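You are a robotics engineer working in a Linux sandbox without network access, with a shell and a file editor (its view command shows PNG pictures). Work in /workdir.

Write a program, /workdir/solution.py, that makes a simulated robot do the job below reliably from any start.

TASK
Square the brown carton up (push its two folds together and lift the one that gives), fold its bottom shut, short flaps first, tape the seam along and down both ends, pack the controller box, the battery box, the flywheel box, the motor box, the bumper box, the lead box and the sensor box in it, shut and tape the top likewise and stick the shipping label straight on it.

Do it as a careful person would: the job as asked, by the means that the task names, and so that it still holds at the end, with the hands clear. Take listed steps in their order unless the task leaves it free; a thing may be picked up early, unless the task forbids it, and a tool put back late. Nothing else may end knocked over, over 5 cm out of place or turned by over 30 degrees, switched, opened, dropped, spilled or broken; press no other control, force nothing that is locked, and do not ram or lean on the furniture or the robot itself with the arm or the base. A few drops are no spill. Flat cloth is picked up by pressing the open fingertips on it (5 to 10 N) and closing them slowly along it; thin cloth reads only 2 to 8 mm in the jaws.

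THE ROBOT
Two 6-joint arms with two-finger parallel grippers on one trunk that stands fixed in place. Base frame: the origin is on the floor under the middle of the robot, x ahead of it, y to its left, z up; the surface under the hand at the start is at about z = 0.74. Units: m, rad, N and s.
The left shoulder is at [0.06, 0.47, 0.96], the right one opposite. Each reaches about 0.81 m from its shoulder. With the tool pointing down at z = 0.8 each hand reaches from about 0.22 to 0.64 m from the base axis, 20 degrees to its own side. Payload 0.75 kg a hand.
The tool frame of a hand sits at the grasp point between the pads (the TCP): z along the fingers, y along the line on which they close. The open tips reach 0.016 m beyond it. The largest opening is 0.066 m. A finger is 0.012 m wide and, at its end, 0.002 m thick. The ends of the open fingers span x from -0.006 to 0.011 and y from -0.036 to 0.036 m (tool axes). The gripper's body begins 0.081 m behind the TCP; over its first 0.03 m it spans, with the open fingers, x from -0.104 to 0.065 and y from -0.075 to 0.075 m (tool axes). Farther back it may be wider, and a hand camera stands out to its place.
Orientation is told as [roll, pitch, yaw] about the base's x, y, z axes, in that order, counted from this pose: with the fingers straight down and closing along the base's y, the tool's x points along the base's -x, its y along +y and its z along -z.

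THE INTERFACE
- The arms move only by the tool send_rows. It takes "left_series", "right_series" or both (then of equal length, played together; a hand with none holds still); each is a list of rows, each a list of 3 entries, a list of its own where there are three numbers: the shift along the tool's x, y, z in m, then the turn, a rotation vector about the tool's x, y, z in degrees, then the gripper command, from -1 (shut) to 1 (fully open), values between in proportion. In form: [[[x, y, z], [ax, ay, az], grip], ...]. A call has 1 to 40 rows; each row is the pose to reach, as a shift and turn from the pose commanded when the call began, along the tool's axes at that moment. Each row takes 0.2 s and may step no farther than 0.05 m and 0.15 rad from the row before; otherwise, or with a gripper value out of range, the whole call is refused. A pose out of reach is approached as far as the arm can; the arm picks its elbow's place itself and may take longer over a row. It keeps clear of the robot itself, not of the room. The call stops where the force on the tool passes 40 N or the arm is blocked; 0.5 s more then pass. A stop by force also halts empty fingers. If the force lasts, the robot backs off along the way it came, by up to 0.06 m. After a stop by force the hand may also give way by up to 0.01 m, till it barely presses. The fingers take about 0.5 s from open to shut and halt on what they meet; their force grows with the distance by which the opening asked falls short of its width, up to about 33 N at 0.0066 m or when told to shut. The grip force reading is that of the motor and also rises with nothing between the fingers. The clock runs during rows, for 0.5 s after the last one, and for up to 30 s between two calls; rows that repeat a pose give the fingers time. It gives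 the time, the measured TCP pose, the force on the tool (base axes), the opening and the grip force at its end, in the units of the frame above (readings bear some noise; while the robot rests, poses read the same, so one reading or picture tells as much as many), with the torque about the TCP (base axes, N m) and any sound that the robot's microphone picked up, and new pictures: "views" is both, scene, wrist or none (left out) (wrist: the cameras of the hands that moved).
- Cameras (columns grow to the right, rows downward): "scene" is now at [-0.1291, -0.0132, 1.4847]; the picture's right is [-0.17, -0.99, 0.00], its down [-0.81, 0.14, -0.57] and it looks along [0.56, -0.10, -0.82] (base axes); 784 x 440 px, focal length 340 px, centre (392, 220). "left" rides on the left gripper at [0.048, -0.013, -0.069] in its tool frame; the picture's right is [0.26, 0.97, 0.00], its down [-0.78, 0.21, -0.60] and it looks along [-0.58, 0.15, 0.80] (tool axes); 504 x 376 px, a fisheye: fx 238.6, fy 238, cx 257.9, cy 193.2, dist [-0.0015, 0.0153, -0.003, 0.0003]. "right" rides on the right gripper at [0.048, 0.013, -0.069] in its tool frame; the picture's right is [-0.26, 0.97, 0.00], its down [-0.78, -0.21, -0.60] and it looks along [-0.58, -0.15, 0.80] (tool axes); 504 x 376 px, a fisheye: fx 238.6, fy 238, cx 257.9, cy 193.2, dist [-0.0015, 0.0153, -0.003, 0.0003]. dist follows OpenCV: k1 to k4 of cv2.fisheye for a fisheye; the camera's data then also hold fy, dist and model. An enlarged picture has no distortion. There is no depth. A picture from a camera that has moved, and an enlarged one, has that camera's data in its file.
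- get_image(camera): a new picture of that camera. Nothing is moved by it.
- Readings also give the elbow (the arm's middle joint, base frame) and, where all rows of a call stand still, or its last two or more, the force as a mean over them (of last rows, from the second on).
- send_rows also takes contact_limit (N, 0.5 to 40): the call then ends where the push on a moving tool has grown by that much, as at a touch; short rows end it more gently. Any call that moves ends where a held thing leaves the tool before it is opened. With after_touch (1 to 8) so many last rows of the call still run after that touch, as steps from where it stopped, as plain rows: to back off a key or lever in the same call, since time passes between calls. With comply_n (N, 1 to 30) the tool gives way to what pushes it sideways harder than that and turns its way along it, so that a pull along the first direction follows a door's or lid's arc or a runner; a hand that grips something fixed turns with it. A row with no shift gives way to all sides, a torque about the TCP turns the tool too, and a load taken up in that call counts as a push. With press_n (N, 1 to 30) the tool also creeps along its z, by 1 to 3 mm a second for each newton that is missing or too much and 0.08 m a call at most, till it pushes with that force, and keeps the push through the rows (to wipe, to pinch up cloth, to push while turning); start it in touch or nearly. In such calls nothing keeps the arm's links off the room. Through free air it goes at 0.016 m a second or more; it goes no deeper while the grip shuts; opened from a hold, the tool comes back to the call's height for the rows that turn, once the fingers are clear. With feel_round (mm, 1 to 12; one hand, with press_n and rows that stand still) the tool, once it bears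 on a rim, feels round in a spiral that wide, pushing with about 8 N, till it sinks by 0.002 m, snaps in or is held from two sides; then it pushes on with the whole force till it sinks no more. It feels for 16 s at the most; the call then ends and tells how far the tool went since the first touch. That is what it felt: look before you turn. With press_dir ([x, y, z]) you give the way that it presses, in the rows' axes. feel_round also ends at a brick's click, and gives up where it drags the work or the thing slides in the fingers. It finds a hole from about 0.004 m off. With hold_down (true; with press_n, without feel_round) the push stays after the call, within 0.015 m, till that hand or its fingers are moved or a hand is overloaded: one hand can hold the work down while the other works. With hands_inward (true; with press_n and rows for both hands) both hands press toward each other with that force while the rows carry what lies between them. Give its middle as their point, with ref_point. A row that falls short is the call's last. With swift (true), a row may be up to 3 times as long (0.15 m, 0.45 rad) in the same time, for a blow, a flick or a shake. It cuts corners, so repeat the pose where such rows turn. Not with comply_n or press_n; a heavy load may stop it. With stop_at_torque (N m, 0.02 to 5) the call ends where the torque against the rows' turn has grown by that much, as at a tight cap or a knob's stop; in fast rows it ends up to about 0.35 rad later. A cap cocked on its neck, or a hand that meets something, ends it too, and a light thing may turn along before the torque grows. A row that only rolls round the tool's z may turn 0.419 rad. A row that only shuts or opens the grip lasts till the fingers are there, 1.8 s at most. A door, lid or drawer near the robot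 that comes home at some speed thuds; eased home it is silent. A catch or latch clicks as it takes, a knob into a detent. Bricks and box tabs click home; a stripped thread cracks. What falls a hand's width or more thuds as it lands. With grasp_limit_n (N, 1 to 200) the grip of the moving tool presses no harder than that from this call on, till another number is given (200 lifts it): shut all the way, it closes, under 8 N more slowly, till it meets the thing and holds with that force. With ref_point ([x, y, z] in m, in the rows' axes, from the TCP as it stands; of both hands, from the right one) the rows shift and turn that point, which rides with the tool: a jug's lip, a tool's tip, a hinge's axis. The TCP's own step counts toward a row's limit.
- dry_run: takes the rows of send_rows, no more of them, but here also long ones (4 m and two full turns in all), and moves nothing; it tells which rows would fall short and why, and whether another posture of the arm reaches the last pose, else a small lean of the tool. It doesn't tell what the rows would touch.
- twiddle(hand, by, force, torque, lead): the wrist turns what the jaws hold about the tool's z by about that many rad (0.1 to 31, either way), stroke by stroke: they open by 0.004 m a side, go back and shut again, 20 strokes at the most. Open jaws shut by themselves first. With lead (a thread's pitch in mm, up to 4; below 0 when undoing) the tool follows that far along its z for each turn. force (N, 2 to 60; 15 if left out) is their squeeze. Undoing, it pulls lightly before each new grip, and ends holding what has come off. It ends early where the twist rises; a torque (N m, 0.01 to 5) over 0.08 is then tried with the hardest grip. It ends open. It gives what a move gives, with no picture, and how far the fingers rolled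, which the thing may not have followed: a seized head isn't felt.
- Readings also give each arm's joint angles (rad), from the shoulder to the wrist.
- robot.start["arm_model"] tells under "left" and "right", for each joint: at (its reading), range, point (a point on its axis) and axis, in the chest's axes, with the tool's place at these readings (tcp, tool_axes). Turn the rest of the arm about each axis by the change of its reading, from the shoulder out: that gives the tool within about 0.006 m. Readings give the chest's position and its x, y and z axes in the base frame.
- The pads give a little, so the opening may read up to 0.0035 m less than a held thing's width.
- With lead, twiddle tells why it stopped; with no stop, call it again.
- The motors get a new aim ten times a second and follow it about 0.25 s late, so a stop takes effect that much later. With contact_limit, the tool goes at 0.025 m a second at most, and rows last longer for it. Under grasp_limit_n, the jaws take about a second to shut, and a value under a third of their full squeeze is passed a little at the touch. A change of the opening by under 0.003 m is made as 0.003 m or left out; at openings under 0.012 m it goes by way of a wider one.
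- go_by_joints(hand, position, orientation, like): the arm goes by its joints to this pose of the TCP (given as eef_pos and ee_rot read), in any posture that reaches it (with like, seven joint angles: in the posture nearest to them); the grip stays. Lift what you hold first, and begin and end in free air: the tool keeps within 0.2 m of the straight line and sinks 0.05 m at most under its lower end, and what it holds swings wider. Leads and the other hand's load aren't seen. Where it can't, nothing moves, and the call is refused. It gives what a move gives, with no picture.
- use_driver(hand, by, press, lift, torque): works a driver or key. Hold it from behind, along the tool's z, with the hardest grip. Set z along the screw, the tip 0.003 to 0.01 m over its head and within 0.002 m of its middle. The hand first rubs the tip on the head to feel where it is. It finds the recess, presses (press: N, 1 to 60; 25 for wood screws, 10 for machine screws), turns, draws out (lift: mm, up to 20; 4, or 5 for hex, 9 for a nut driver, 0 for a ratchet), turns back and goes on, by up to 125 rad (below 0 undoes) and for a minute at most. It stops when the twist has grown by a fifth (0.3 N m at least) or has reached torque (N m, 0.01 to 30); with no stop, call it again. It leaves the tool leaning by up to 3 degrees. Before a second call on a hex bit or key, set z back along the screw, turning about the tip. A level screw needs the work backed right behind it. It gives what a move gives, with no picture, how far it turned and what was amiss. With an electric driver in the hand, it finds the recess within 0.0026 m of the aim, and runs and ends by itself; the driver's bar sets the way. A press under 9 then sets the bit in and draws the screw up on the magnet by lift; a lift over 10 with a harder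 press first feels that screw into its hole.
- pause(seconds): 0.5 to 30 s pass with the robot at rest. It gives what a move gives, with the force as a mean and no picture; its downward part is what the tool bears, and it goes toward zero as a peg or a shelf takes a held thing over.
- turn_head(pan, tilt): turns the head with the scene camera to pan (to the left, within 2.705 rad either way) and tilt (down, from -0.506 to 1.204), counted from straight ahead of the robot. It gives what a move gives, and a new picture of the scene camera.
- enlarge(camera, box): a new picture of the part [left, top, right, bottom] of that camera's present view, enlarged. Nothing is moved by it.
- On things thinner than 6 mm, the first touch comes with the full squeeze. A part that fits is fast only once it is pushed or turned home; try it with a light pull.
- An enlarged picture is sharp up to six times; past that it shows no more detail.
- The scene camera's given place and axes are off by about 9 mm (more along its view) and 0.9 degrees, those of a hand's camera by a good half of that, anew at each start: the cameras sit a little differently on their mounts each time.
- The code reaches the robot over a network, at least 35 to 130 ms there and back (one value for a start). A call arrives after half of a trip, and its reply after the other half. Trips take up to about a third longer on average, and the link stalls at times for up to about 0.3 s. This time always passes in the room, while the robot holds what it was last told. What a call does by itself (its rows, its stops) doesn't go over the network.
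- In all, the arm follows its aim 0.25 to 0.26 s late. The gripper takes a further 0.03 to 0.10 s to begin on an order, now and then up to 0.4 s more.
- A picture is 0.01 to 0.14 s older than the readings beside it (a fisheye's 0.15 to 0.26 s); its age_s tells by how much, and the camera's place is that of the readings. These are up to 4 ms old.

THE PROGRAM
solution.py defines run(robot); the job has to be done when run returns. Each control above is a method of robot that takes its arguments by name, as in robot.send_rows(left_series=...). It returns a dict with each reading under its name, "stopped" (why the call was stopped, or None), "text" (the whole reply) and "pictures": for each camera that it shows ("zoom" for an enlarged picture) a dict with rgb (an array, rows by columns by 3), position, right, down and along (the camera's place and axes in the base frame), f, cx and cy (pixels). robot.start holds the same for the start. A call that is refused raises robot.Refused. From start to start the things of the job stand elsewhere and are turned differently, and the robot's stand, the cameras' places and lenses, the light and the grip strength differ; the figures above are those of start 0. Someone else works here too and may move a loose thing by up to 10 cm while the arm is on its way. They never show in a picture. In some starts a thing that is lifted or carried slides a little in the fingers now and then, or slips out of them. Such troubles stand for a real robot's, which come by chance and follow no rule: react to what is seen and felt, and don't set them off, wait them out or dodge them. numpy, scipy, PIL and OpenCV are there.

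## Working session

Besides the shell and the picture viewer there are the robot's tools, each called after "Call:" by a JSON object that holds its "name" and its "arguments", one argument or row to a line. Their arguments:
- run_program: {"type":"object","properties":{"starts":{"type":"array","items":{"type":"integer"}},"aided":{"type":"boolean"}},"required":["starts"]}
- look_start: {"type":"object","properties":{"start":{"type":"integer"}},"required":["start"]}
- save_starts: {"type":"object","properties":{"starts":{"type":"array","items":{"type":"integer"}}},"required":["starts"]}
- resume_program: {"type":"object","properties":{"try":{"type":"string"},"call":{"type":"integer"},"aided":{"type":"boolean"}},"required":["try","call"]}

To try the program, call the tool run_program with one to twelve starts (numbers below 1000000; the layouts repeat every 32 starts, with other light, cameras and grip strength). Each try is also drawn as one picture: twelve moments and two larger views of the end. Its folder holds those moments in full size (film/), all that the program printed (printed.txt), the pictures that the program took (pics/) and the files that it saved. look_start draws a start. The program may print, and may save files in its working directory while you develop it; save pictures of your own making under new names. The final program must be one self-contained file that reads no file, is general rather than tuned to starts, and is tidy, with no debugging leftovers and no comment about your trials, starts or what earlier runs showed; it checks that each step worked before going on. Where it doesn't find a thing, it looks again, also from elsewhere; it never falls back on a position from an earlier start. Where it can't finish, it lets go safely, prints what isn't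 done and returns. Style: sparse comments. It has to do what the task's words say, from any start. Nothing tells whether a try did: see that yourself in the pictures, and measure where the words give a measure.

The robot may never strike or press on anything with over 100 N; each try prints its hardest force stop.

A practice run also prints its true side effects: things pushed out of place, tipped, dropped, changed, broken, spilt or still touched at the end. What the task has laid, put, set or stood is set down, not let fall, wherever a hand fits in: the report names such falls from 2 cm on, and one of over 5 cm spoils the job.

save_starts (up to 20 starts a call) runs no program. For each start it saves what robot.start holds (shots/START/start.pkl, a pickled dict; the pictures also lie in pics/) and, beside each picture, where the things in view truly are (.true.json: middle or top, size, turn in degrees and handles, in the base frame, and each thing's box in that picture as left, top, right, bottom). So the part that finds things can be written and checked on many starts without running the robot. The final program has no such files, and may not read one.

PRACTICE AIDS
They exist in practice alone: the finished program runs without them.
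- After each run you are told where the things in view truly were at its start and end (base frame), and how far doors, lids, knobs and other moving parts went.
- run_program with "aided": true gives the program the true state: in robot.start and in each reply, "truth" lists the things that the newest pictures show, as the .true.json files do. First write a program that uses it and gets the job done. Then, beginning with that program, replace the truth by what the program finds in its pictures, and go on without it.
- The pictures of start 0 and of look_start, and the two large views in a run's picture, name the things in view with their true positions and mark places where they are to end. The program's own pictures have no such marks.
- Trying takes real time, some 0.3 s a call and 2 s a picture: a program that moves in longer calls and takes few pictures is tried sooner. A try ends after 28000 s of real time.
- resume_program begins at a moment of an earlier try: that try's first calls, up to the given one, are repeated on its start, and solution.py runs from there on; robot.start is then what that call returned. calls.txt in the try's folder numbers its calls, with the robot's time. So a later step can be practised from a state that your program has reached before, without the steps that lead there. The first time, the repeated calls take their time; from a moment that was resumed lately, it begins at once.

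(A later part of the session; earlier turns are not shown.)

Call:
{"name": "run_program", "arguments": {
  "starts": [136,137,138,139,140,141],
  "aided": true
}}

```text
start 136: the program ran to its end; ended at 1467 s after 702 calls; force stops 0; side effects: none; picture: runs/152_start136/film.png
truly, at the start (base frame, m): brown carton middle [0.365, -0.118, 0.742], turned -72.0 degrees; controller box middle [0.596, -0.043, 0.752], turned 27.0 degrees; brown carton inside top [0.323, -0.132, 0.828], turned -72.0 degrees; battery box middle [0.331, 0.246, 0.756], turned 76.0 degrees; flywheel box middle [0.443, 0.294, 0.75], turned 127.0 degrees; motor box middle [0.373, 0.143, 0.759], turned 74.0 degrees; bumper box middle [0.573, 0.184, 0.754], turned -94.0 degrees; lead box middle [0.538, 0.058, 0.753], turned -88.0 degrees; sensor box middle [0.618, 0.277, 0.751], turned 21.0 degrees; shipping label middle [0.748, -0.349, 0.815], turned -96.0 degrees; brown carton left wall middle [0.354, -0.085, 0.749], turned to 2.0 degrees (shut 90.0, open 0.0); brown carton left bottom flap middle [0.269, -0.113, 0.749], turned to 0.0 degrees (shut 90.0, open 0.0); brown carton front bottom flap middle [0.276, -0.148, 0.742], turned to 0.0 degrees (shut 90.0, open 0.0); brown carton left top flap middle [0.439, -0.056, 0.749], turned to 0.0 degrees (shut 90.0, open 0.0); brown carton front top flap middle [0.454, -0.088, 0.742], turned to 0.0 degrees (shut 90.0, open 0.0); brown carton back wall middle [0.419, -0.279, 0.752], turned to 178.0 degrees (shut 90.0, open 0.0)
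truly, at the end (base frame, m): brown carton middle [0.292, -0.13, 0.876], turned -63.0 degrees; controller box middle [0.585, 0.375, 0.752], turned 180.0 degrees; brown carton inside top [0.369, -0.091, 0.921], turned -63.0 degrees; battery box middle [0.346, 0.377, 0.756], turned 1.0 degrees; flywheel box middle [0.443, 0.294, 0.75], turned 127.0 degrees; motor box middle [0.333, 0.286, 0.759], turned 91.0 degrees; bumper box middle [0.573, 0.184, 0.754], turned -94.0 degrees; lead box middle [0.466, 0.391, 0.753], turned 180.0 degrees; sensor box middle [0.618, 0.277, 0.751], turned 21.0 degrees; shipping label middle [0.748, -0.349, 0.815], turned -96.0 degrees; red tape gun middle [0.514, -0.539, 0.769], turned -2.0 degrees; brown carton right wall middle [0.424, -0.196, 0.876], turned to 92.1 degrees (shut 90.0, open 0.0); brown carton right bottom flap middle [0.403, -0.159, 0.92], turned to 93.7 degrees (shut 90.0, open 0.0)
truly, parts that move: brown carton left wall turns from 90 (shut) to 0 (open) degrees: 2 at the start, 2 to 135 on the way, 92.1 at the end; brown carton left bottom flap turns from 90 (shut) to 0 (open) degrees: 0 at the start, -0.8 to 153 on the way, 92.6 at the end; brown carton front bottom flap turns from 90 (shut) to 0 (open) degrees: 0 at the start, 0 to 90.4 on the way, 90.3 at the end; brown carton left top flap turns from 90 (shut) to 0 (open) degrees: 0 at the start, 0 to 0.1 on the way, 0.1 at the end; brown carton front top flap turns from 90 (shut) to 0 (open) degrees: 0 at the start, -0.6 to 0.8 on the way, -0.6 at the end; brown carton back wall turns from 90 (shut) to 0 (open) degrees: 178 at the start, 45 to 178 on the way, 87.9 at the end; brown carton back bottom flap turns from 90 (shut) to 0 (open) degrees: 0 at the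 start, -0.5 to 90.4 on the way, 90.3 at the end; brown carton back top flap turns from 90 (shut) to 0 (open) degrees: 0 at the start, 0 to 0 on the way, 0 at the end
Trouble: the right hand finds no posture for its work.

start 137: the program ran to its end; ended at 884 s after 422 calls; force stops 0; side effects: none; picture: runs/152_start137/film.png
truly, at the start (base frame, m): brown carton middle [0.319, 0.164, 0.742], turned -85.0 degrees; controller box middle [0.518, 0.5, 0.752], turned 121.0 degrees; brown carton inside top [0.274, 0.159, 0.828], turned -85.0 degrees; battery box middle [0.389, 0.356, 0.756], turned 129.0 degrees; flywheel box middle [0.526, 0.343, 0.75], turned -22.0 degrees; motor box middle [0.411, 0.508, 0.759], turned -99.0 degrees; bumper box middle [0.552, 0.252, 0.754], turned 54.0 degrees; lead box middle [0.531, 0.135, 0.753], turned -45.0 degrees; sensor box middle [0.287, 0.433, 0.751], turned 73.0 degrees; shipping label middle [0.706, -0.189, 0.815], turned -83.0 degrees; brown carton back bottom flap middle [0.241, -0.014, 0.752], turned to 0.0 degrees (shut 90.0, open 0.0); brown carton back wall middle [0.335, -0.005, 0.752], turned to 178.0 degrees (shut 90.0, open 0.0); brown carton back top flap middle [0.428, 0.003, 0.752], turned to 0.0 degrees (shut 90.0, open 0.0); brown carton front bottom flap middle [0.225, 0.155, 0.742], turned to 0.0 degrees (shut 90.0, open 0.0); brown carton left bottom flap middle [0.226, 0.19, 0.749], turned to 0.0 degrees (shut 90.0, open 0.0); brown carton left wall middle [0.315, 0.199, 0.749], turned to 2.0 degrees (shut 90.0, open 0.0)
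truly, at the end (base frame, m): brown carton middle [0.338, -0.154, 0.876], turned -52.0 degrees; controller box middle [0.518, 0.5, 0.752], turned 121.0 degrees; brown carton inside top [0.406, -0.101, 0.921], turned -52.0 degrees; battery box middle [0.389, 0.356, 0.756], turned 129.0 degrees; flywheel box middle [0.526, 0.343, 0.75], turned -22.0 degrees; motor box middle [0.411, 0.508, 0.759], turned -99.0 degrees; bumper box middle [0.308, 0.569, 0.754], turned 180.0 degrees; lead box middle [0.456, 0.416, 0.753], turned 180.0 degrees; sensor box middle [0.287, 0.433, 0.751], turned 73.0 degrees; shipping label middle [0.706, -0.189, 0.815], turned -83.0 degrees; red tape gun middle [0.569, -0.32, 0.789], turned -160.0 degrees; brown carton right wall middle [0.48, -0.193, 0.876], turned to 92.1 degrees (shut 90.0, open 0.0); brown carton right bottom flap middle [0.452, -0.161, 0.92], turned to 93.8 degrees (shut 90.0, open 0.0)
truly, parts that move: brown carton back bottom flap turns from 90 (shut) to 0 (open) degrees: 0 at the start, -0.1 to 90.4 on the way, 90.4 at the end; brown carton back wall turns from 90 (shut) to 0 (open) degrees: 178 at the start, 45 to 178 on the way, 87.9 at the end; brown carton back top flap turns from 90 (shut) to 0 (open) degrees: 0 at the start, 0 to 1.6 on the way, 1.6 at the end; brown carton front bottom flap turns from 90 (shut) to 0 (open) degrees: 0 at the start, 0 to 90.4 on the way, 90.4 at the end; brown carton left bottom flap turns from 90 (shut) to 0 (open) degrees: 0 at the start, -0.8 to 154.2 on the way, 93.8 at the end; brown carton left wall turns from 90 (shut) to 0 (open) degrees: 2 at the start, 2 to 135 on the way, 92.1 at the end; brown carton left top flap turns from 90 (shut) to 0 (open) degrees: 0 at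 the start, 0 to 0 on the way, -0 at the end; brown carton front top flap turns from 90 (shut) to 0 (open) degrees: 0 at the start, -0.7 to 1 on the way, -0.7 at the end
Trouble: the right hand finds no posture for its work.
Trouble: the tape gun is not to be seen.
Trouble: the tape gun is not to be seen.
Trouble: the tape gun is not to be seen.

start 138: the program ran to its end; ended at 1329 s after 625 calls; force stops 0; side effects: none; picture: runs/152_start138/film.png
truly, at the start (base frame, m): brown carton middle [0.348, -0.097, 0.742], turned -88.0 degrees; controller box middle [0.331, 0.225, 0.752], turned 4.0 degrees; brown carton inside top [0.303, -0.098, 0.828], turned -88.0 degrees; battery box middle [0.578, 0.265, 0.756], turned -28.0 degrees; flywheel box middle [0.529, 0.17, 0.75], turned 3.0 degrees; motor box middle [0.449, 0.078, 0.759], turned 107.0 degrees; bumper box middle [0.642, 0.117, 0.754], turned -50.0 degrees; lead box middle [0.639, -0.069, 0.753], turned 34.0 degrees; sensor box middle [0.345, 0.116, 0.751], turned 118.0 degrees; shipping label middle [0.708, -0.419, 0.815], turned -99.0 degrees; brown carton back top flap middle [0.446, -0.264, 0.752], turned to 0.0 degrees (shut 90.0, open 0.0); brown carton back wall middle [0.353, -0.267, 0.752], turned to 178.0 degrees (shut 90.0, open 0.0); brown carton front top flap middle [0.441, -0.094, 0.742], turned to 0.0 degrees (shut 90.0, open 0.0); brown carton left top flap middle [0.436, -0.059, 0.749], turned to 0.0 degrees (shut 90.0, open 0.0); brown carton left wall middle [0.346, -0.062, 0.749], turned to 2.0 degrees (shut 90.0, open 0.0); brown carton back bottom flap middle [0.259, -0.269, 0.752], turned to 0.0 degrees (shut 90.0, open 0.0)
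truly, at the end (base frame, m): brown carton middle [0.331, -0.184, 0.876], turned -54.0 degrees; controller box middle [0.338, 0.364, 0.752], turned 180.0 degrees; brown carton inside top [0.401, -0.133, 0.921], turned -54.0 degrees; battery box middle [0.578, 0.265, 0.756], turned -28.0 degrees; flywheel box middle [0.529, 0.17, 0.75], turned 3.0 degrees; motor box middle [0.323, 0.273, 0.759], turned 90.0 degrees; bumper box middle [0.642, 0.117, 0.754], turned -50.0 degrees; lead box middle [0.427, 0.274, 0.753], turned -180.0 degrees; sensor box middle [0.443, 0.378, 0.751], turned 90.0 degrees; shipping label middle [0.708, -0.419, 0.815], turned -99.0 degrees; red tape gun middle [0.457, -0.514, 0.769], turned -8.0 degrees; brown carton right wall middle [0.472, -0.229, 0.876], turned to 91.2 degrees (shut 90.0, open 0.0); brown carton right bottom flap middle [0.446, -0.195, 0.92], turned to 93.9 degrees (shut 90.0, open 0.0); brown carton front bottom flap middle [0.366, -0.158, 0.927], turned to 90.4 degrees (shut 90.0, open 0.0)
truly, parts that move: brown carton back top flap turns from 90 (shut) to 0 (open) degrees: 0 at the start, 0 to 0.1 on the way, 0.1 at the end; brown carton back wall turns from 90 (shut) to 0 (open) degrees: 178 at the start, 45 to 178 on the way, 88.8 at the end; brown carton front top flap turns from 90 (shut) to 0 (open) degrees: 0 at the start, 0 to 0.8 on the way, 0 at the end; brown carton left top flap turns from 90 (shut) to 0 (open) degrees: 0 at the start, 0 to 0 on the way, 0 at the end; brown carton left wall turns from 90 (shut) to 0 (open) degrees: 2 at the start, 2 to 93.3 on the way, 91.2 at the end; brown carton back bottom flap turns from 90 (shut) to 0 (open) degrees: 0 at the start, -0.3 to 90.4 on the way, 90.4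 at the end; brown carton left bottom flap turns from 90 (shut) to 0 (open) degrees: 0 at the start, -0.9 to 153.8 on the way, 93.6 at the end; brown carton front bottom flap turns from 90 (shut) to 0 (open) degrees: 0 at the start, -0.1 to 90.4 on the way, 90.4 at the end

start 139: the program ran to its end; ended at 1484 s after 676 calls; force stops 1, the hardest at 44 N; side effects: none; picture: runs/152_start139/film.png
truly, at the start (base frame, m): brown carton middle [0.417, -0.005, 0.742], turned -90.0 degrees; controller box middle [0.618, 0.136, 0.752], turned -88.0 degrees; brown carton inside top [0.372, -0.005, 0.828], turned -90.0 degrees; battery box middle [0.414, 0.182, 0.756], turned -91.0 degrees; flywheel box middle [0.65, 0.247, 0.75], turned -83.0 degrees; motor box middle [0.296, 0.331, 0.759], turned 24.0 degrees; bumper box middle [0.417, 0.359, 0.754], turned -29.0 degrees; lead box middle [0.632, -0.101, 0.753], turned 69.0 degrees; sensor box middle [0.54, 0.175, 0.751], turned -18.0 degrees; shipping label middle [0.667, -0.29, 0.815], turned -90.0 degrees; brown carton back bottom flap middle [0.323, -0.175, 0.752], turned to 0.0 degrees (shut 90.0, open 0.0); brown carton front bottom flap middle [0.323, -0.005, 0.742], turned to 0.0 degrees (shut 90.0, open 0.0); brown carton back wall middle [0.417, -0.175, 0.752], turned to 178.0 degrees (shut 90.0, open 0.0); brown carton left bottom flap middle [0.327, 0.03, 0.749], turned to 0.0 degrees (shut 90.0, open 0.0); brown carton left wall middle [0.417, 0.03, 0.749], turned to 2.0 degrees (shut 90.0, open 0.0); brown carton back top flap middle [0.511, -0.175, 0.752], turned to 0.0 degrees (shut 90.0, open 0.0)
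truly, at the end (base frame, m): brown carton middle [0.289, -0.15, 0.876], turned -60.0 degrees; controller box middle [0.476, 0.463, 0.752], turned 0.0 degrees; brown carton inside top [0.365, -0.107, 0.921], turned -60.0 degrees; battery box middle [0.338, 0.482, 0.756], turned 0.0 degrees; flywheel box middle [0.65, 0.247, 0.75], turned -83.0 degrees; motor box middle [0.296, 0.331, 0.759], turned 24.0 degrees; bumper box middle [0.417, 0.359, 0.754], turned -29.0 degrees; lead box middle [0.374, 0.254, 0.753], turned -180.0 degrees; sensor box middle [0.54, 0.175, 0.751], turned -18.0 degrees; shipping label middle [0.667, -0.29, 0.815], turned -90.0 degrees; red tape gun middle [0.436, -0.405, 0.769], turned 5.0 degrees; brown carton right wall middle [0.424, -0.211, 0.876], turned to 91.8 degrees (shut 90.0, open 0.0); brown carton right bottom flap middle [0.401, -0.174, 0.92], turned to 94.0 degrees (shut 90.0, open 0.0)
truly, parts that move: brown carton back bottom flap turns from 90 (shut) to 0 (open) degrees: 0 at the start, -0.1 to 90.4 on the way, 90.3 at the end; brown carton front bottom flap turns from 90 (shut) to 0 (open) degrees: 0 at the start, -0.4 to 90.4 on the way, 90.4 at the end; brown carton back wall turns from 90 (shut) to 0 (open) degrees: 178 at the start, 45 to 178 on the way, 88.2 at the end; brown carton left bottom flap turns from 90 (shut) to 0 (open) degrees: 0 at the start, 0 to 154.1 on the way, 93.5 at the end; brown carton left wall turns from 90 (shut) to 0 (open) degrees: 2 at the start, 2 to 96.9 on the way, 91.8 at the end; brown carton back top flap turns from 90 (shut) to 0 (open) degrees: 0 at the start, 0 to 0 on the way, 0 at the end; brown carton right bottom flap turns from 90 (shut) to 0 (open) degrees: -0 at the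 start, -1.3 to 154.3 on the way, 94 at the end; brown carton left top flap turns from 90 (shut) to 0 (open) degrees: 0 at the start, 0 to 0 on the way, 0 at the end

start 140: the program ran to its end; ended at 1466 s after 672 calls; force stops 0; side effects: none; picture: runs/152_start140/film.png
truly, at the start (base frame, m): brown carton middle [0.347, -0.011, 0.742], turned -89.0 degrees; controller box middle [0.389, 0.161, 0.752], turned 178.0 degrees; brown carton inside top [0.303, -0.012, 0.828], turned -89.0 degrees; battery box middle [0.449, 0.338, 0.756], turned 148.0 degrees; flywheel box middle [0.52, 0.179, 0.75], turned -84.0 degrees; motor box middle [0.343, 0.262, 0.759], turned 109.0 degrees; bumper box middle [0.431, 0.247, 0.754], turned -18.0 degrees; lead box middle [0.551, -0.069, 0.753], turned 31.0 degrees; sensor box middle [0.627, 0.172, 0.751], turned -112.0 degrees; shipping label middle [0.668, -0.26, 0.815], turned -90.0 degrees; brown carton back wall middle [0.35, -0.181, 0.752], turned to 178.0 degrees (shut 90.0, open 0.0); brown carton left wall middle [0.347, 0.024, 0.749], turned to 2.0 degrees (shut 90.0, open 0.0); brown carton front bottom flap middle [0.254, -0.012, 0.742], turned to 0.0 degrees (shut 90.0, open 0.0); brown carton back bottom flap middle [0.256, -0.182, 0.752], turned to 0.0 degrees (shut 90.0, open 0.0); brown carton left bottom flap middle [0.257, 0.023, 0.749], turned to 0.0 degrees (shut 90.0, open 0.0); brown carton front top flap middle [0.441, -0.01, 0.742], turned to 0.0 degrees (shut 90.0, open 0.0)
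truly, at the end (base frame, m): brown carton middle [0.309, -0.157, 0.876], turned -58.0 degrees; controller box middle [0.447, 0.464, 0.752], turned -180.0 degrees; brown carton inside top [0.383, -0.112, 0.921], turned -58.0 degrees; battery box middle [0.449, 0.338, 0.756], turned 148.0 degrees; flywheel box middle [0.52, 0.179, 0.75], turned -84.0 degrees; motor box middle [0.277, 0.225, 0.759], turned 110.0 degrees; bumper box middle [0.327, 0.465, 0.754], turned 1.0 degrees; lead box middle [0.328, 0.376, 0.753], turned -180.0 degrees; sensor box middle [0.627, 0.172, 0.751], turned -112.0 degrees; shipping label middle [0.668, -0.26, 0.815], turned -90.0 degrees; red tape gun middle [0.422, -0.394, 0.769], turned 19.0 degrees; brown carton right wall middle [0.445, -0.213, 0.876], turned to 92.0 degrees (shut 90.0, open 0.0); brown carton right bottom flap middle [0.421, -0.177, 0.92], turned to 93.9 degrees (shut 90.0, open 0.0); brown carton front bottom flap middle [0.345, -0.135, 0.927], turned to 90.4 degrees (shut 90.0, open 0.0)
truly, parts that move: brown carton back wall turns from 90 (shut) to 0 (open) degrees: 178 at the start, 45 to 178 on the way, 88 at the end; brown carton left wall turns from 90 (shut) to 0 (open) degrees: 2 at the start, 2 to 135 on the way, 92 at the end; brown carton front bottom flap turns from 90 (shut) to 0 (open) degrees: 0 at the start, -0.5 to 90.4 on the way, 90.4 at the end; brown carton back bottom flap turns from 90 (shut) to 0 (open) degrees: 0 at the start, -0.1 to 90.4 on the way, 90.3 at the end; brown carton left bottom flap turns from 90 (shut) to 0 (open) degrees: 0 at the start, -0.7 to 153.9 on the way, 93.6 at the end; brown carton front top flap turns from 90 (shut) to 0 (open) degrees: 0 at the start,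 -0.1 to 1 on the way, -0.1 at the end; brown carton left top flap turns from 90 (shut) to 0 (open) degrees: 0 at the start, 0 to 0 on the way, 0 at the end; brown carton back top flap turns from 90 (shut) to 0 (open) degrees: 0 at the start, 0 to 0 on the way, 0 at the end
Trouble: the right hand finds no posture for its work.

start 141: the program ran to its end; ended at 1212 s after 561 calls; force stops 0; side effects: none; picture: runs/152_start141/film.png
truly, at the start (base frame, m): brown carton middle [0.412, -0.016, 0.742], turned -92.0 degrees; controller box middle [0.492, 0.285, 0.752], turned -52.0 degrees; brown carton inside top [0.367, -0.015, 0.828], turned -92.0 degrees; battery box middle [0.52, 0.401, 0.756], turned 84.0 degrees; flywheel box middle [0.668, 0.292, 0.75], turned -14.0 degrees; motor box middle [0.326, 0.254, 0.759], turned 17.0 degrees; bumper box middle [0.553, 0.158, 0.754], turned 18.0 degrees; lead box middle [0.659, 0.194, 0.753], turned 79.0 degrees; sensor box middle [0.359, 0.386, 0.751], turned 63.0 degrees; shipping label middle [0.741, -0.263, 0.815], turned -118.0 degrees; brown carton left bottom flap middle [0.323, 0.022, 0.749], turned to 0.0 degrees (shut 90.0, open 0.0); brown carton front bottom flap middle [0.318, -0.013, 0.742], turned to 0.0 degrees (shut 90.0, open 0.0); brown carton left wall middle [0.413, 0.019, 0.749], turned to 2.0 degrees (shut 90.0, open 0.0); brown carton back bottom flap middle [0.312, -0.183, 0.752], turned to 0.0 degrees (shut 90.0, open 0.0); brown carton back wall middle [0.406, -0.186, 0.752], turned to 178.0 degrees (shut 90.0, open 0.0); brown carton left top flap middle [0.503, 0.015, 0.749], turned to 0.0 degrees (shut 90.0, open 0.0)
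truly, at the end (base frame, m): brown carton middle [0.325, -0.153, 0.876], turned -61.0 degrees; controller box middle [0.492, 0.285, 0.752], turned -52.0 degrees; brown carton inside top [0.401, -0.111, 0.921], turned -61.0 degrees; battery box middle [0.52, 0.401, 0.756], turned 84.0 degrees; flywheel box middle [0.668, 0.292, 0.75], turned -14.0 degrees; motor box middle [0.326, 0.254, 0.759], turned 17.0 degrees; bumper box middle [0.553, 0.158, 0.754], turned 18.0 degrees; lead box middle [0.369, 0.482, 0.753], turned 180.0 degrees; sensor box middle [0.359, 0.386, 0.751], turned 63.0 degrees; shipping label middle [0.741, -0.263, 0.815], turned -118.0 degrees; red tape gun middle [0.486, -0.44, 0.769], turned -9.0 degrees; brown carton right wall middle [0.459, -0.215, 0.876], turned to 92.0 degrees (shut 90.0, open 0.0); brown carton right bottom flap middle [0.436, -0.178, 0.921], turned to 93.5 degrees (shut 90.0, open 0.0); brown carton front bottom flap middle [0.363, -0.132, 0.927], turned to 90.4 degrees (shut 90.0, open 0.0)
truly, parts that move: brown carton left bottom flap turns from 90 (shut) to 0 (open) degrees: 0 at the start, -1.5 to 152.5 on the way, 92.6 at the end; brown carton front bottom flap turns from 90 (shut) to 0 (open) degrees: 0 at the start, -0.5 to 90.4 on the way, 90.4 at the end; brown carton left wall turns from 90 (shut) to 0 (open) degrees: 2 at the start, 2 to 95 on the way, 92 at the end; brown carton back bottom flap turns from 90 (shut) to 0 (open) degrees: 0 at the start, -2.1 to 90.4 on the way, 90.3 at the end; brown carton back wall turns from 90 (shut) to 0 (open) degrees: 178 at the start, 45 to 178 on the way, 88 at the end; brown carton left top flap turns from 90 (shut) to 0 (open) degrees: 0 at the start, 0 to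 0 on the way, -0 at the end; brown carton front top flap turns from 90 (shut) to 0 (open) degrees: 0 at the start, -0.8 to 0.6 on the way, -0.8 at the end; brown carton right bottom flap turns from 90 (shut) to 0 (open) degrees: -0 at the start, -0.4 to 154 on the way, 93.5 at the end
```

```bash
cd /workdir && ls runs | tail -15 && grep -E "STOP|Trouble|fallen gun|right_gun|^tail|DONE|DROPPED|BACK" runs/152_*/log.txt | cut -c1-220 | head -120
```

```text
149_start129
149_start130
149_start131
149_start132
149_start133
149_start134
149_start135
150_start128
151_start128
152_start136
152_start137
152_start138
152_start139
152_start140
152_start141
runs/152_start136/log.txt:DROPPED 0.55 ([0.533, -0.418, 0.981], [0.529, -0.493, 1.039], 87.0, 90)
runs/152_start136/log.txt:fallen gun [ 0.471 -0.512] -74 (180, 4, 0.022) [([0.481, -0.603, 0.767], -73.0, 176)]
runs/152_start136/log.txt:right_gun (10, 0, 0, (0, 0)) ((32, 4), 180, 15)
runs/152_start136/log.txt:tail #390 t=798 r tip[ 0.461 -0.481  0.747] e[-1. -2. -3.] r[-0. -0.  1.] F[-1.  0.  3.] w22.1
runs/152_start136/log.txt:fallen gun [ 0.436 -0.552] 14 (0, 0, 0.029) [([0.517, -0.517, 0.769], 13.0, 0)]
runs/152_start136/log.txt:BACK ([0.514, -0.538, 0.769], [0.42, -0.553, 0.769], -2.0, 0) t 879.5
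runs/152_start136/log.txt:DROPPED 1.0 ([0.549, -0.459, 0.789], [0.565, -0.552, 0.772], 100.0, 90)
runs/152_start136/log.txt:fallen gun [ 0.567 -0.546] 100 (270, 20, 0.032) [([0.549, -0.459, 0.789], 100.0, 90)]
runs/152_start136/log.txt:right_gun (10, 180, 0, (0.12, 0.2)) ((32, 4), 180, 15)
runs/152_start136/log.txt:tail #457 t=935 r tip[ 0.571 -0.576  0.748] e[-1.  2. -2.] r[0. 0. 0.] F[ 1. -2.  6.] w33.9
runs/152_start136/log.txt:fallen gun [ 0.444 -0.607] 0 (0, 0, 0.029) [([0.532, -0.595, 0.769], -2.0, 0)]
runs/152_start136/log.txt:BACK ([0.516, -0.538, 0.769], [0.422, -0.553, 0.769], -2.0, 0) t 1019.8
runs/152_start136/log.txt:DROPPED 0.7 ([0.377, -0.335, 0.767], [0.284, -0.348, 0.761], 18.0, 176)
runs/152_start136/log.txt:fallen gun [ 0.288 -0.345] 17 (180, 4, 0.022) [([0.377, -0.335, 0.767], 18.0, 176)]
runs/152_start136/log.txt:right_gun (-10, 0, 0, (0.12, 0.1)) ((32, 4), 180, 15)
runs/152_start136/log.txt:tail #527 t=1086 r tip[ 0.252 -0.354  0.752] e[1. 1. 2.] r[ 0. -0. -0.] F[0. 0. 4.] w22.3
runs/152_start136/log.txt:fallen gun [ 0.439 -0.551] 12 (0, 0, 0.029) [([0.521, -0.52, 0.769], 11.0, 0)]
runs/152_start136/log.txt:BACK ([0.518, -0.539, 0.769], [0.425, -0.553, 0.769], -2.0, 0) t 1176.6
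runs/152_start136/log.txt:DROPPED 0.45 ([0.511, -0.423, 0.978], [0.489, -0.502, 1.027], 72.0, 80)
runs/152_start136/log.txt:fallen gun [ 0.435 -1.051] 124 (0, 0, 0.029) [([0.47, -0.589, 0.767], -57.0, 176)]
runs/152_start136/log.txt:FAIL #588 drop:2903>put_gun:2289>recover_gun:2230>right_gun:2242>choose:504 Cramped('the right hand finds no posture for its work')
runs/152_start136/log.txt:fallen gun [ 0.436 -0.504] -57 (180, 4, 0.022) [([0.47, -0.589, 0.767], -57.0, 176)]
runs/152_start136/log.txt:right_gun (10, 0, 0, (0, 0)) ((32, 4), 180, 15)
runs/152_start136/log.txt:tail #601 t=1246 r tip[ 0.417 -0.476  0.748] e[-0. -1. -2.] r[ 0. -0. -0.] F[2. 1. 3.] w22.2
runs/152_start136/log.txt:fallen gun [ 0.436 -0.551] 12 (0, 0, 0.029) [([0.518, -0.52, 0.769], 12.0, 0)]
runs/152_start136/log.txt:DROPPED 0.9 ([0.448, -0.386, 0.767], [0.441, -0.481, 0.761], 96.0, 176)
runs/152_start136/log.txt:fallen gun [ 0.443 -0.473] 95 (180, 4, 0.022) [([0.448, -0.386, 0.767], 96.0, 176)]
runs/152_start136/log.txt:right_gun (20, 180, 0, (0.12, 0)) ((32, 4), 360, 0)
runs/152_start136/log.txt:tail #667 t=1391 r tip[ 0.446 -0.504  0.748] e[-0.  1. -2.] r[ 0. -0. -0.] F[ 2. -2.  4.] w22.1
runs/152_start136/log.txt:fallen gun [ 0.42  -0.557] -5 (0, 0, 0.029) [([0.509, -0.551, 0.769], -6.0, 0)]
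runs/152_start136/log.txt:BACK ([0.514, -0.539, 0.769], [0.42, -0.554, 0.769], -2.0, 0) t 1466.9
runs/152_start136/log.txt:DONE
runs/152_start137/log.txt:DROPPED 0.7 ([0.569, -0.32, 0.789], [0.657, -0.287, 0.772], -160.0, 90)
runs/152_start137/log.txt:fallen gun [ 0.652 -0.283] -159 (270, 20, 0.032) [([0.569, -0.32, 0.789], -160.0, 90)]
runs/152_start137/log.txt:FAIL #312 drop:2903>put_gun:2289>recover_gun:2230>right_gun:2242>choose:504 Cramped('the right hand finds no posture for its work')
runs/152_start137/log.txt:fallen gun [ 0.651 -0.279] -158 (270, 20, 0.032) [([0.569, -0.32, 0.789], -160.0, 90)]
runs/152_start137/log.txt:fallen gun [ 0.652 -0.279] -157 (270, 20, 0.032) [([0.569, -0.32, 0.789], -160.0, 90)]
runs/152_start137/log.txt:fallen gun [ 0.652 -0.28 ] -158 (270, 20, 0.032) [([0.569, -0.32, 0.789], -160.0, 90)]
runs/152_start137/log.txt:fallen gun [ 0.651 -0.279] -158 (270, 20, 0.032) [([0.569, -0.32, 0.789], -160.0, 90)]
runs/152_start137/log.txt:fallen gun [ 0.651 -0.281] -158 (270, 20, 0.032) [([0.569, -0.32, 0.789], -160.0, 90)]
runs/152_start137/log.txt:fallen gun [ 0.651 -0.279] -158 (270, 20, 0.032) [([0.569, -0.32, 0.789], -160.0, 90)]
runs/152_start137/log.txt:fallen gun [ 0.652 -0.283] -159 (270, 20, 0.032) [([0.569, -0.32, 0.789], -160.0, 90)]
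runs/152_start137/log.txt:fallen gun [ 0.651 -0.282] -159 (270, 20, 0.032) [([0.569, -0.32, 0.789], -160.0, 90)]
runs/152_start138/log.txt:DROPPED 0.8 ([0.536, -0.444, 0.789], [0.555, -0.536, 0.772], 101.0, 90)
runs/152_start138/log.txt:fallen gun [ 0.554 -0.532] 102 (270, 20, 0.032) [([0.536, -0.444, 0.789], 101.0, 90)]
runs/152_start138/log.txt:right_gun (10, 180, 0, (0.12, 0.2)) ((32, 4), 180, 30)
runs/152_start138/log.txt:tail #394 t=825 r tip[ 0.561 -0.563  0.752] e[-0.  1.  3.] r[ 0. -0.  0.] F[-1. -1.  2.] w34.1
runs/152_start138/log.txt:fallen gun [ 0.388 -0.555] 3 (0, 0, 0.029) [([0.477, -0.535, 0.769], 2.0, 0)]
runs/152_start138/log.txt:BACK ([0.46, -0.512, 0.769], [0.365, -0.517, 0.769], -7.0, 0) t 912.8
runs/152_start138/log.txt:DROPPED 0.55 ([0.506, -0.396, 0.983], [0.502, -0.471, 1.041], 87.0, 90)
runs/152_start138/log.txt:fallen gun [ 0.344 -0.542] -53 (0, 0, 0.029) [([0.411, -0.605, 0.769], -55.0, 0)]
runs/152_start138/log.txt:right_gun (0, 0, 0, (0, 0)) ((32, 4), 0, 0)
runs/152_start138/log.txt:tail #463 t=973 r tip[ 0.323 -0.513  0.761] e[1. 0. 2.] r[-0. -0. -0.] F[ 0. -1.  2.] w22.1
runs/152_start138/log.txt:fallen gun [ 0.371 -0.521] -7 (0, 0, 0.029) [([0.463, -0.518, 0.769], -8.0, 0)]
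runs/152_start138/log.txt:BACK ([0.458, -0.514, 0.769], [0.363, -0.519, 0.769], -7.0, 0) t 1043.0
runs/152_start138/log.txt:DROPPED 1.0 ([0.576, -0.459, 0.789], [0.609, -0.546, 0.772], 111.0, 90)
runs/152_start138/log.txt:fallen gun [ 0.608 -0.541] 112 (270, 20, 0.032) [([0.576, -0.459, 0.789], 111.0, 90)]
runs/152_start138/log.txt:right_gun (-10, 180, 0, (0, 0.2)) ((32, 4), 180, 30)
runs/152_start138/log.txt:tail #522 t=1096 r tip[ 0.621 -0.576  0.747] e[ 0. -2. -3.] r[-0. -0.  0.] F[-4.  1.  1.] w33.8
runs/152_start138/log.txt:fallen gun [ 0.392 -0.559] 4 (0, 0, 0.029) [([0.482, -0.539, 0.769], 3.0, 0)]
runs/152_start138/log.txt:BACK ([0.454, -0.513, 0.769], [0.359, -0.517, 0.769], -8.0, 0) t 1183.7
runs/152_start138/log.txt:DROPPED 0.7 ([0.541, -0.509, 0.789], [0.563, -0.599, 0.772], 104.0, 90)
runs/152_start138/log.txt:fallen gun [ 0.561 -0.594] 104 (270, 20, 0.032) [([0.541, -0.509, 0.789], 104.0, 90)]
runs/152_start138/log.txt:right_gun (0, 180, 0, (0, 0.2)) ((32, 4), 180, 30)
runs/152_start138/log.txt:tail #588 t=1242 r tip[ 0.569 -0.628  0.748] e[-1. -1. -2.] r[-0.  0. -0.] F[ 1. -1.  4.] w33.8
runs/152_start138/log.txt:fallen gun [ 0.392 -0.555] 5 (0, 0, 0.029) [([0.481, -0.534, 0.769], 3.0, 0)]
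runs/152_start138/log.txt:BACK ([0.457, -0.514, 0.769], [0.362, -0.518, 0.769], -8.0, 0) t 1328.8
runs/152_start138/log.txt:DONE
runs/152_start139/log.txt:DROPPED 0.7 ([0.518, -0.372, 0.961], [0.512, -0.424, 1.041], 90.0, 102)
runs/152_start139/log.txt:fallen gun [ 0.344 -0.604] 24 (180, 4, 0.022) [([0.419, -0.584, 0.767], 26.0, 176)]
runs/152_start139/log.txt:right_gun (10, 0, 0, (0, 0)) ((32, 4), 180, 15)
runs/152_start139/log.txt:tail #384 t=810 r tip[ 0.312 -0.616  0.748] e[-1.  2. -2.] r[0. 0. 1.] F[-1. -0.  2.] w22.1
runs/152_start139/log.txt:fallen gun [ 0.351 -0.433] 17 (0, 0, 0.029) [([0.42, -0.396, 0.769], 16.0, 0)]
runs/152_start139/log.txt:BACK ([0.437, -0.405, 0.769], [0.345, -0.43, 0.769], 5.0, 0) t 898.1
runs/152_start139/log.txt:DROPPED 0.45 ([0.478, -0.361, 0.98], [0.461, -0.441, 1.029], 76.0, 81)
runs/152_start139/log.txt:fallen gun [ 0.374 -0.477] -39 (180, 4, 0.022) [([0.424, -0.547, 0.767], -37.0, 176)]
runs/152_start139/log.txt:right_gun (10, 0, 0, (0, 0)) ((32, 4), 180, 15)
runs/152_start139/log.txt:tail #451 t=963 r tip[ 0.347 -0.457  0.749] e[-0. -1. -0.] r[-0. -0. -0.] F[ 1. -1.  3.] w22.3
runs/152_start139/log.txt:   #459 send_rows STOP stopped in row 17 (right hand): the force on the tool passed its limit at 44 N (the readings are from after the stop); t
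runs/152_start139/log.txt:fallen gun [ 0.425 -0.448] -68 (270, 20, 0.032) [([0.427, -0.511, 0.817], -53.0, 90)]
runs/152_start139/log.txt:right_gun (20, 0, 0, (0, 0)) ((24, -4), 0, 0)
runs/152_start139/log.txt:   #487 send_rows STOP stopped in row 5 (right hand): the force on the tool changed by as much as was asked; the commanded pose now lies on the
runs/152_start139/log.txt:   #488 send_rows STOP stopped in row 4 (right hand): the force on the tool changed by as much as was asked; the commanded pose now lies on the
runs/152_start139/log.txt:tail #488 t=1059 r tip[ 0.416 -0.41   0.809] e[0. 0. 0.] r[0. 0. 0.] F[-1.  0.  7.] w65.5
runs/152_start139/log.txt:fallen gun [ 0.349 -0.387] -52 (270, 20, 0.032) [([0.388, -0.458, 0.789], -53.0, 90)]
runs/152_start139/log.txt:right_gun (10, 180, 0, (0, 0)) ((32, 4), 180, 15)
runs/152_start139/log.txt:tail #498 t=1086 r tip[ 0.329 -0.363  0.749] e[-1. -2. -1.] r[-0.  0. -0.] F[0. 0. 3.] w33.8
runs/152_start139/log.txt:fallen gun [ 0.385 -0.47 ] 0 (0, 0, 0.029) [([0.463, -0.457, 0.769], -1.0, 0)]
runs/152_start139/log.txt:BACK ([0.438, -0.405, 0.769], [0.347, -0.43, 0.769], 5.0, 0) t 1189.8
runs/152_start139/log.txt:DROPPED 0.9 ([0.489, -0.43, 0.789], [0.494, -0.523, 0.772], 93.0, 90)
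runs/152_start139/log.txt:fallen gun [ 0.509 -0.517] 93 (270, 20, 0.032) [([0.489, -0.43, 0.789], 93.0, 90)]
runs/152_start139/log.txt:right_gun (10, 180, 0, (0.12, 0.2)) ((32, 4), 180, 15)
runs/152_start139/log.txt:tail #569 t=1250 r tip[ 0.511 -0.546  0.749] e[-1.  3. -1.] r[ 0. -0.  0.] F[1. 0. 5.] w34.0
runs/152_start139/log.txt:fallen gun [ 0.382 -0.482] 4 (0, 0, 0.029) [([0.457, -0.462, 0.769], 2.0, 0)]
runs/152_start139/log.txt:BACK ([0.432, -0.405, 0.769], [0.341, -0.43, 0.769], 5.0, 0) t 1335.2
runs/152_start139/log.txt:DROPPED 0.8 ([0.463, -0.418, 0.767], [0.491, -0.509, 0.761], 118.0, 176)
runs/152_start139/log.txt:fallen gun [ 0.501 -0.501] 116 (180, 4, 0.022) [([0.463, -0.418, 0.767], 118.0, 176)]
runs/152_start139/log.txt:right_gun (10, 180, 0, (0.24, 0.1)) ((32, 4), 360, 0)
runs/152_start139/log.txt:tail #640 t=1404 r tip[ 0.517 -0.531  0.748] e[ 0.  1. -1.] r[0. 0. 0.] F[ 1. -1.  5.] w22.5
runs/152_start139/log.txt:fallen gun [ 0.355 -0.429] 1 (0, 0, 0.029) [([0.432, -0.415, 0.769], 0.0, 0)]
runs/152_start139/log.txt:BACK ([0.436, -0.405, 0.769], [0.344, -0.43, 0.769], 5.0, 0) t 1483.3
runs/152_start139/log.txt:DONE
runs/152_start140/log.txt:DROPPED 0.55 ([0.487, -0.369, 0.981], [0.499, -0.438, 1.046], 98.0, 84)
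runs/152_start140/log.txt:fallen gun [ 0.469 -1.036] 128 (90, 8, 0.02) [([0.516, -0.558, 0.767], -49.0, 176)]
runs/152_start140/log.txt:FAIL #357 drop:2903>put_gun:2289>recover_gun:2230>right_gun:2242>choose:504 Cramped('the right hand finds no posture for its work')
runs/152_start140/log.txt:fallen gun [ 0.474 -0.478] -50 (180, 4, 0.022) [([0.516, -0.558, 0.767], -49.0, 176)]
runs/152_start140/log.txt:right_gun (10, 0, 0, (0, 0)) ((32, 4), 180, 0)
runs/152_start140/log.txt:tail #372 t=808 r tip[ 0.449 -0.452  0.748] e[-2.  0. -2.] r[-0.  0. -0.] F[-3.  0.  2.] w22.0
runs/152_start140/log.txt:fallen gun [ 0.361 -0.441] 14 (0, 0, 0.029) [([0.441, -0.407, 0.769], 12.0, 0)]
runs/152_start140/log.txt:DROPPED 1.0 ([0.555, -0.426, 0.789], [0.579, -0.516, 0.772], 105.0, 90)
runs/152_start140/log.txt:fallen gun [ 0.584 -0.509] 106 (270, 20, 0.032) [([0.555, -0.426, 0.789], 105.0, 90)]
runs/152_start140/log.txt:right_gun (0, 180, 0, (0, 0.2)) ((32, 4), 180, 15)
runs/152_start140/log.txt:tail #437 t=949 r tip[ 0.593 -0.541  0.749] e[-1.  1. -1.] r[ 0. -0.  0.] F[-2. -1.  4.] w33.8
runs/152_start140/log.txt:fallen gun [ 0.374 -0.473] 16 (0, 0, 0.029) [([0.453, -0.435, 0.769], 14.0, 0)]
runs/152_start140/log.txt:BACK ([0.419, -0.395, 0.769], [0.337, -0.443, 0.769], 20.0, 0) t 1038.5
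runs/152_start140/log.txt:DROPPED 0.7 ([0.511, -0.374, 0.982], [0.535, -0.435, 1.051], 111.0, 89)
runs/152_start140/log.txt:fallen gun [ 0.634 -0.664] 106 (270, 20, 0.032) [([0.604, -0.581, 0.789], 104.0, 90)]
runs/152_start140/log.txt:right_gun (-10, 180, -15, (0, 0.2)) ((32, 4), 180, 15)
runs/152_start140/log.txt:tail #502 t=1094 r tip[ 0.648 -0.699  0.751] e[ 2. -1.  0.] r[ 0. -0. -1.] F[-4.  2.  2.] w37.4
runs/152_start140/log.txt:fallen gun [ 0.378 -0.472] 13 (0, 0, 0.029) [([0.457, -0.44, 0.769], 12.0, 0)]
```

```bash
cd /workdir && wc -l src/* old/final_0812.py && diff <(cat old/src_147/*.py) <(cat src/*.py) | wc -l && cat x_drop.py
```

```text
   126 src/base0.py
   541 src/core.py
   131 src/dev.py
   426 src/job.py
   998 src/job2.py
   260 src/paths.py
   535 src/see.py
  2668 old/final_0812.py
  5685 total
105
def gun_truth(j):
    t = j.rig.robot.truth.get("red tape gun"); return t and (t["centre"], t["handles"][0], t["yaw"], t.get("tilt"))
def drop(j):
    rig = j.rig; j.ndrop = getattr(j, "ndrop", 0) + 1; k = (j.ndrop + DROP0) % 6
    rig.rest(*HANDS); j.see_carton(); j.take_gun()
    score, q, slant = max([(*j.rate_stroke(j.carton, slant), slant) for slant in (16, 22, 28, 36, 44)], key=lambda r: r[0] - 0.008 * r[2])
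    a = rig.aim("right"); rig.travel("right", q, pace=0.7); b = rig.aim("right")
    f = (1.0, 0.7, 0.45, 0.9, 0.8, 0.55)[k]
    if f < 1: rig.move(right=Pose(a.p + f * (b.p - a.p) + 0.08 * EZ * np.sin(np.pi * f), expm(f * logm(b.R @ a.R.T)) @ a.R, SHUT), shift=0.015)
    rig.grip(8, right=OPEN); rig.pause(1)
    snap(j, (0.5, -0.4, 0.8), 0.3, None); log("DROPPED", f, gun_truth(j))
    j.put_gun(); snap(j, (0.5, -0.4, 0.8), 0.3, None); log("BACK", gun_truth(j), "t", rig.last["t"])
DROP0 = -1
```

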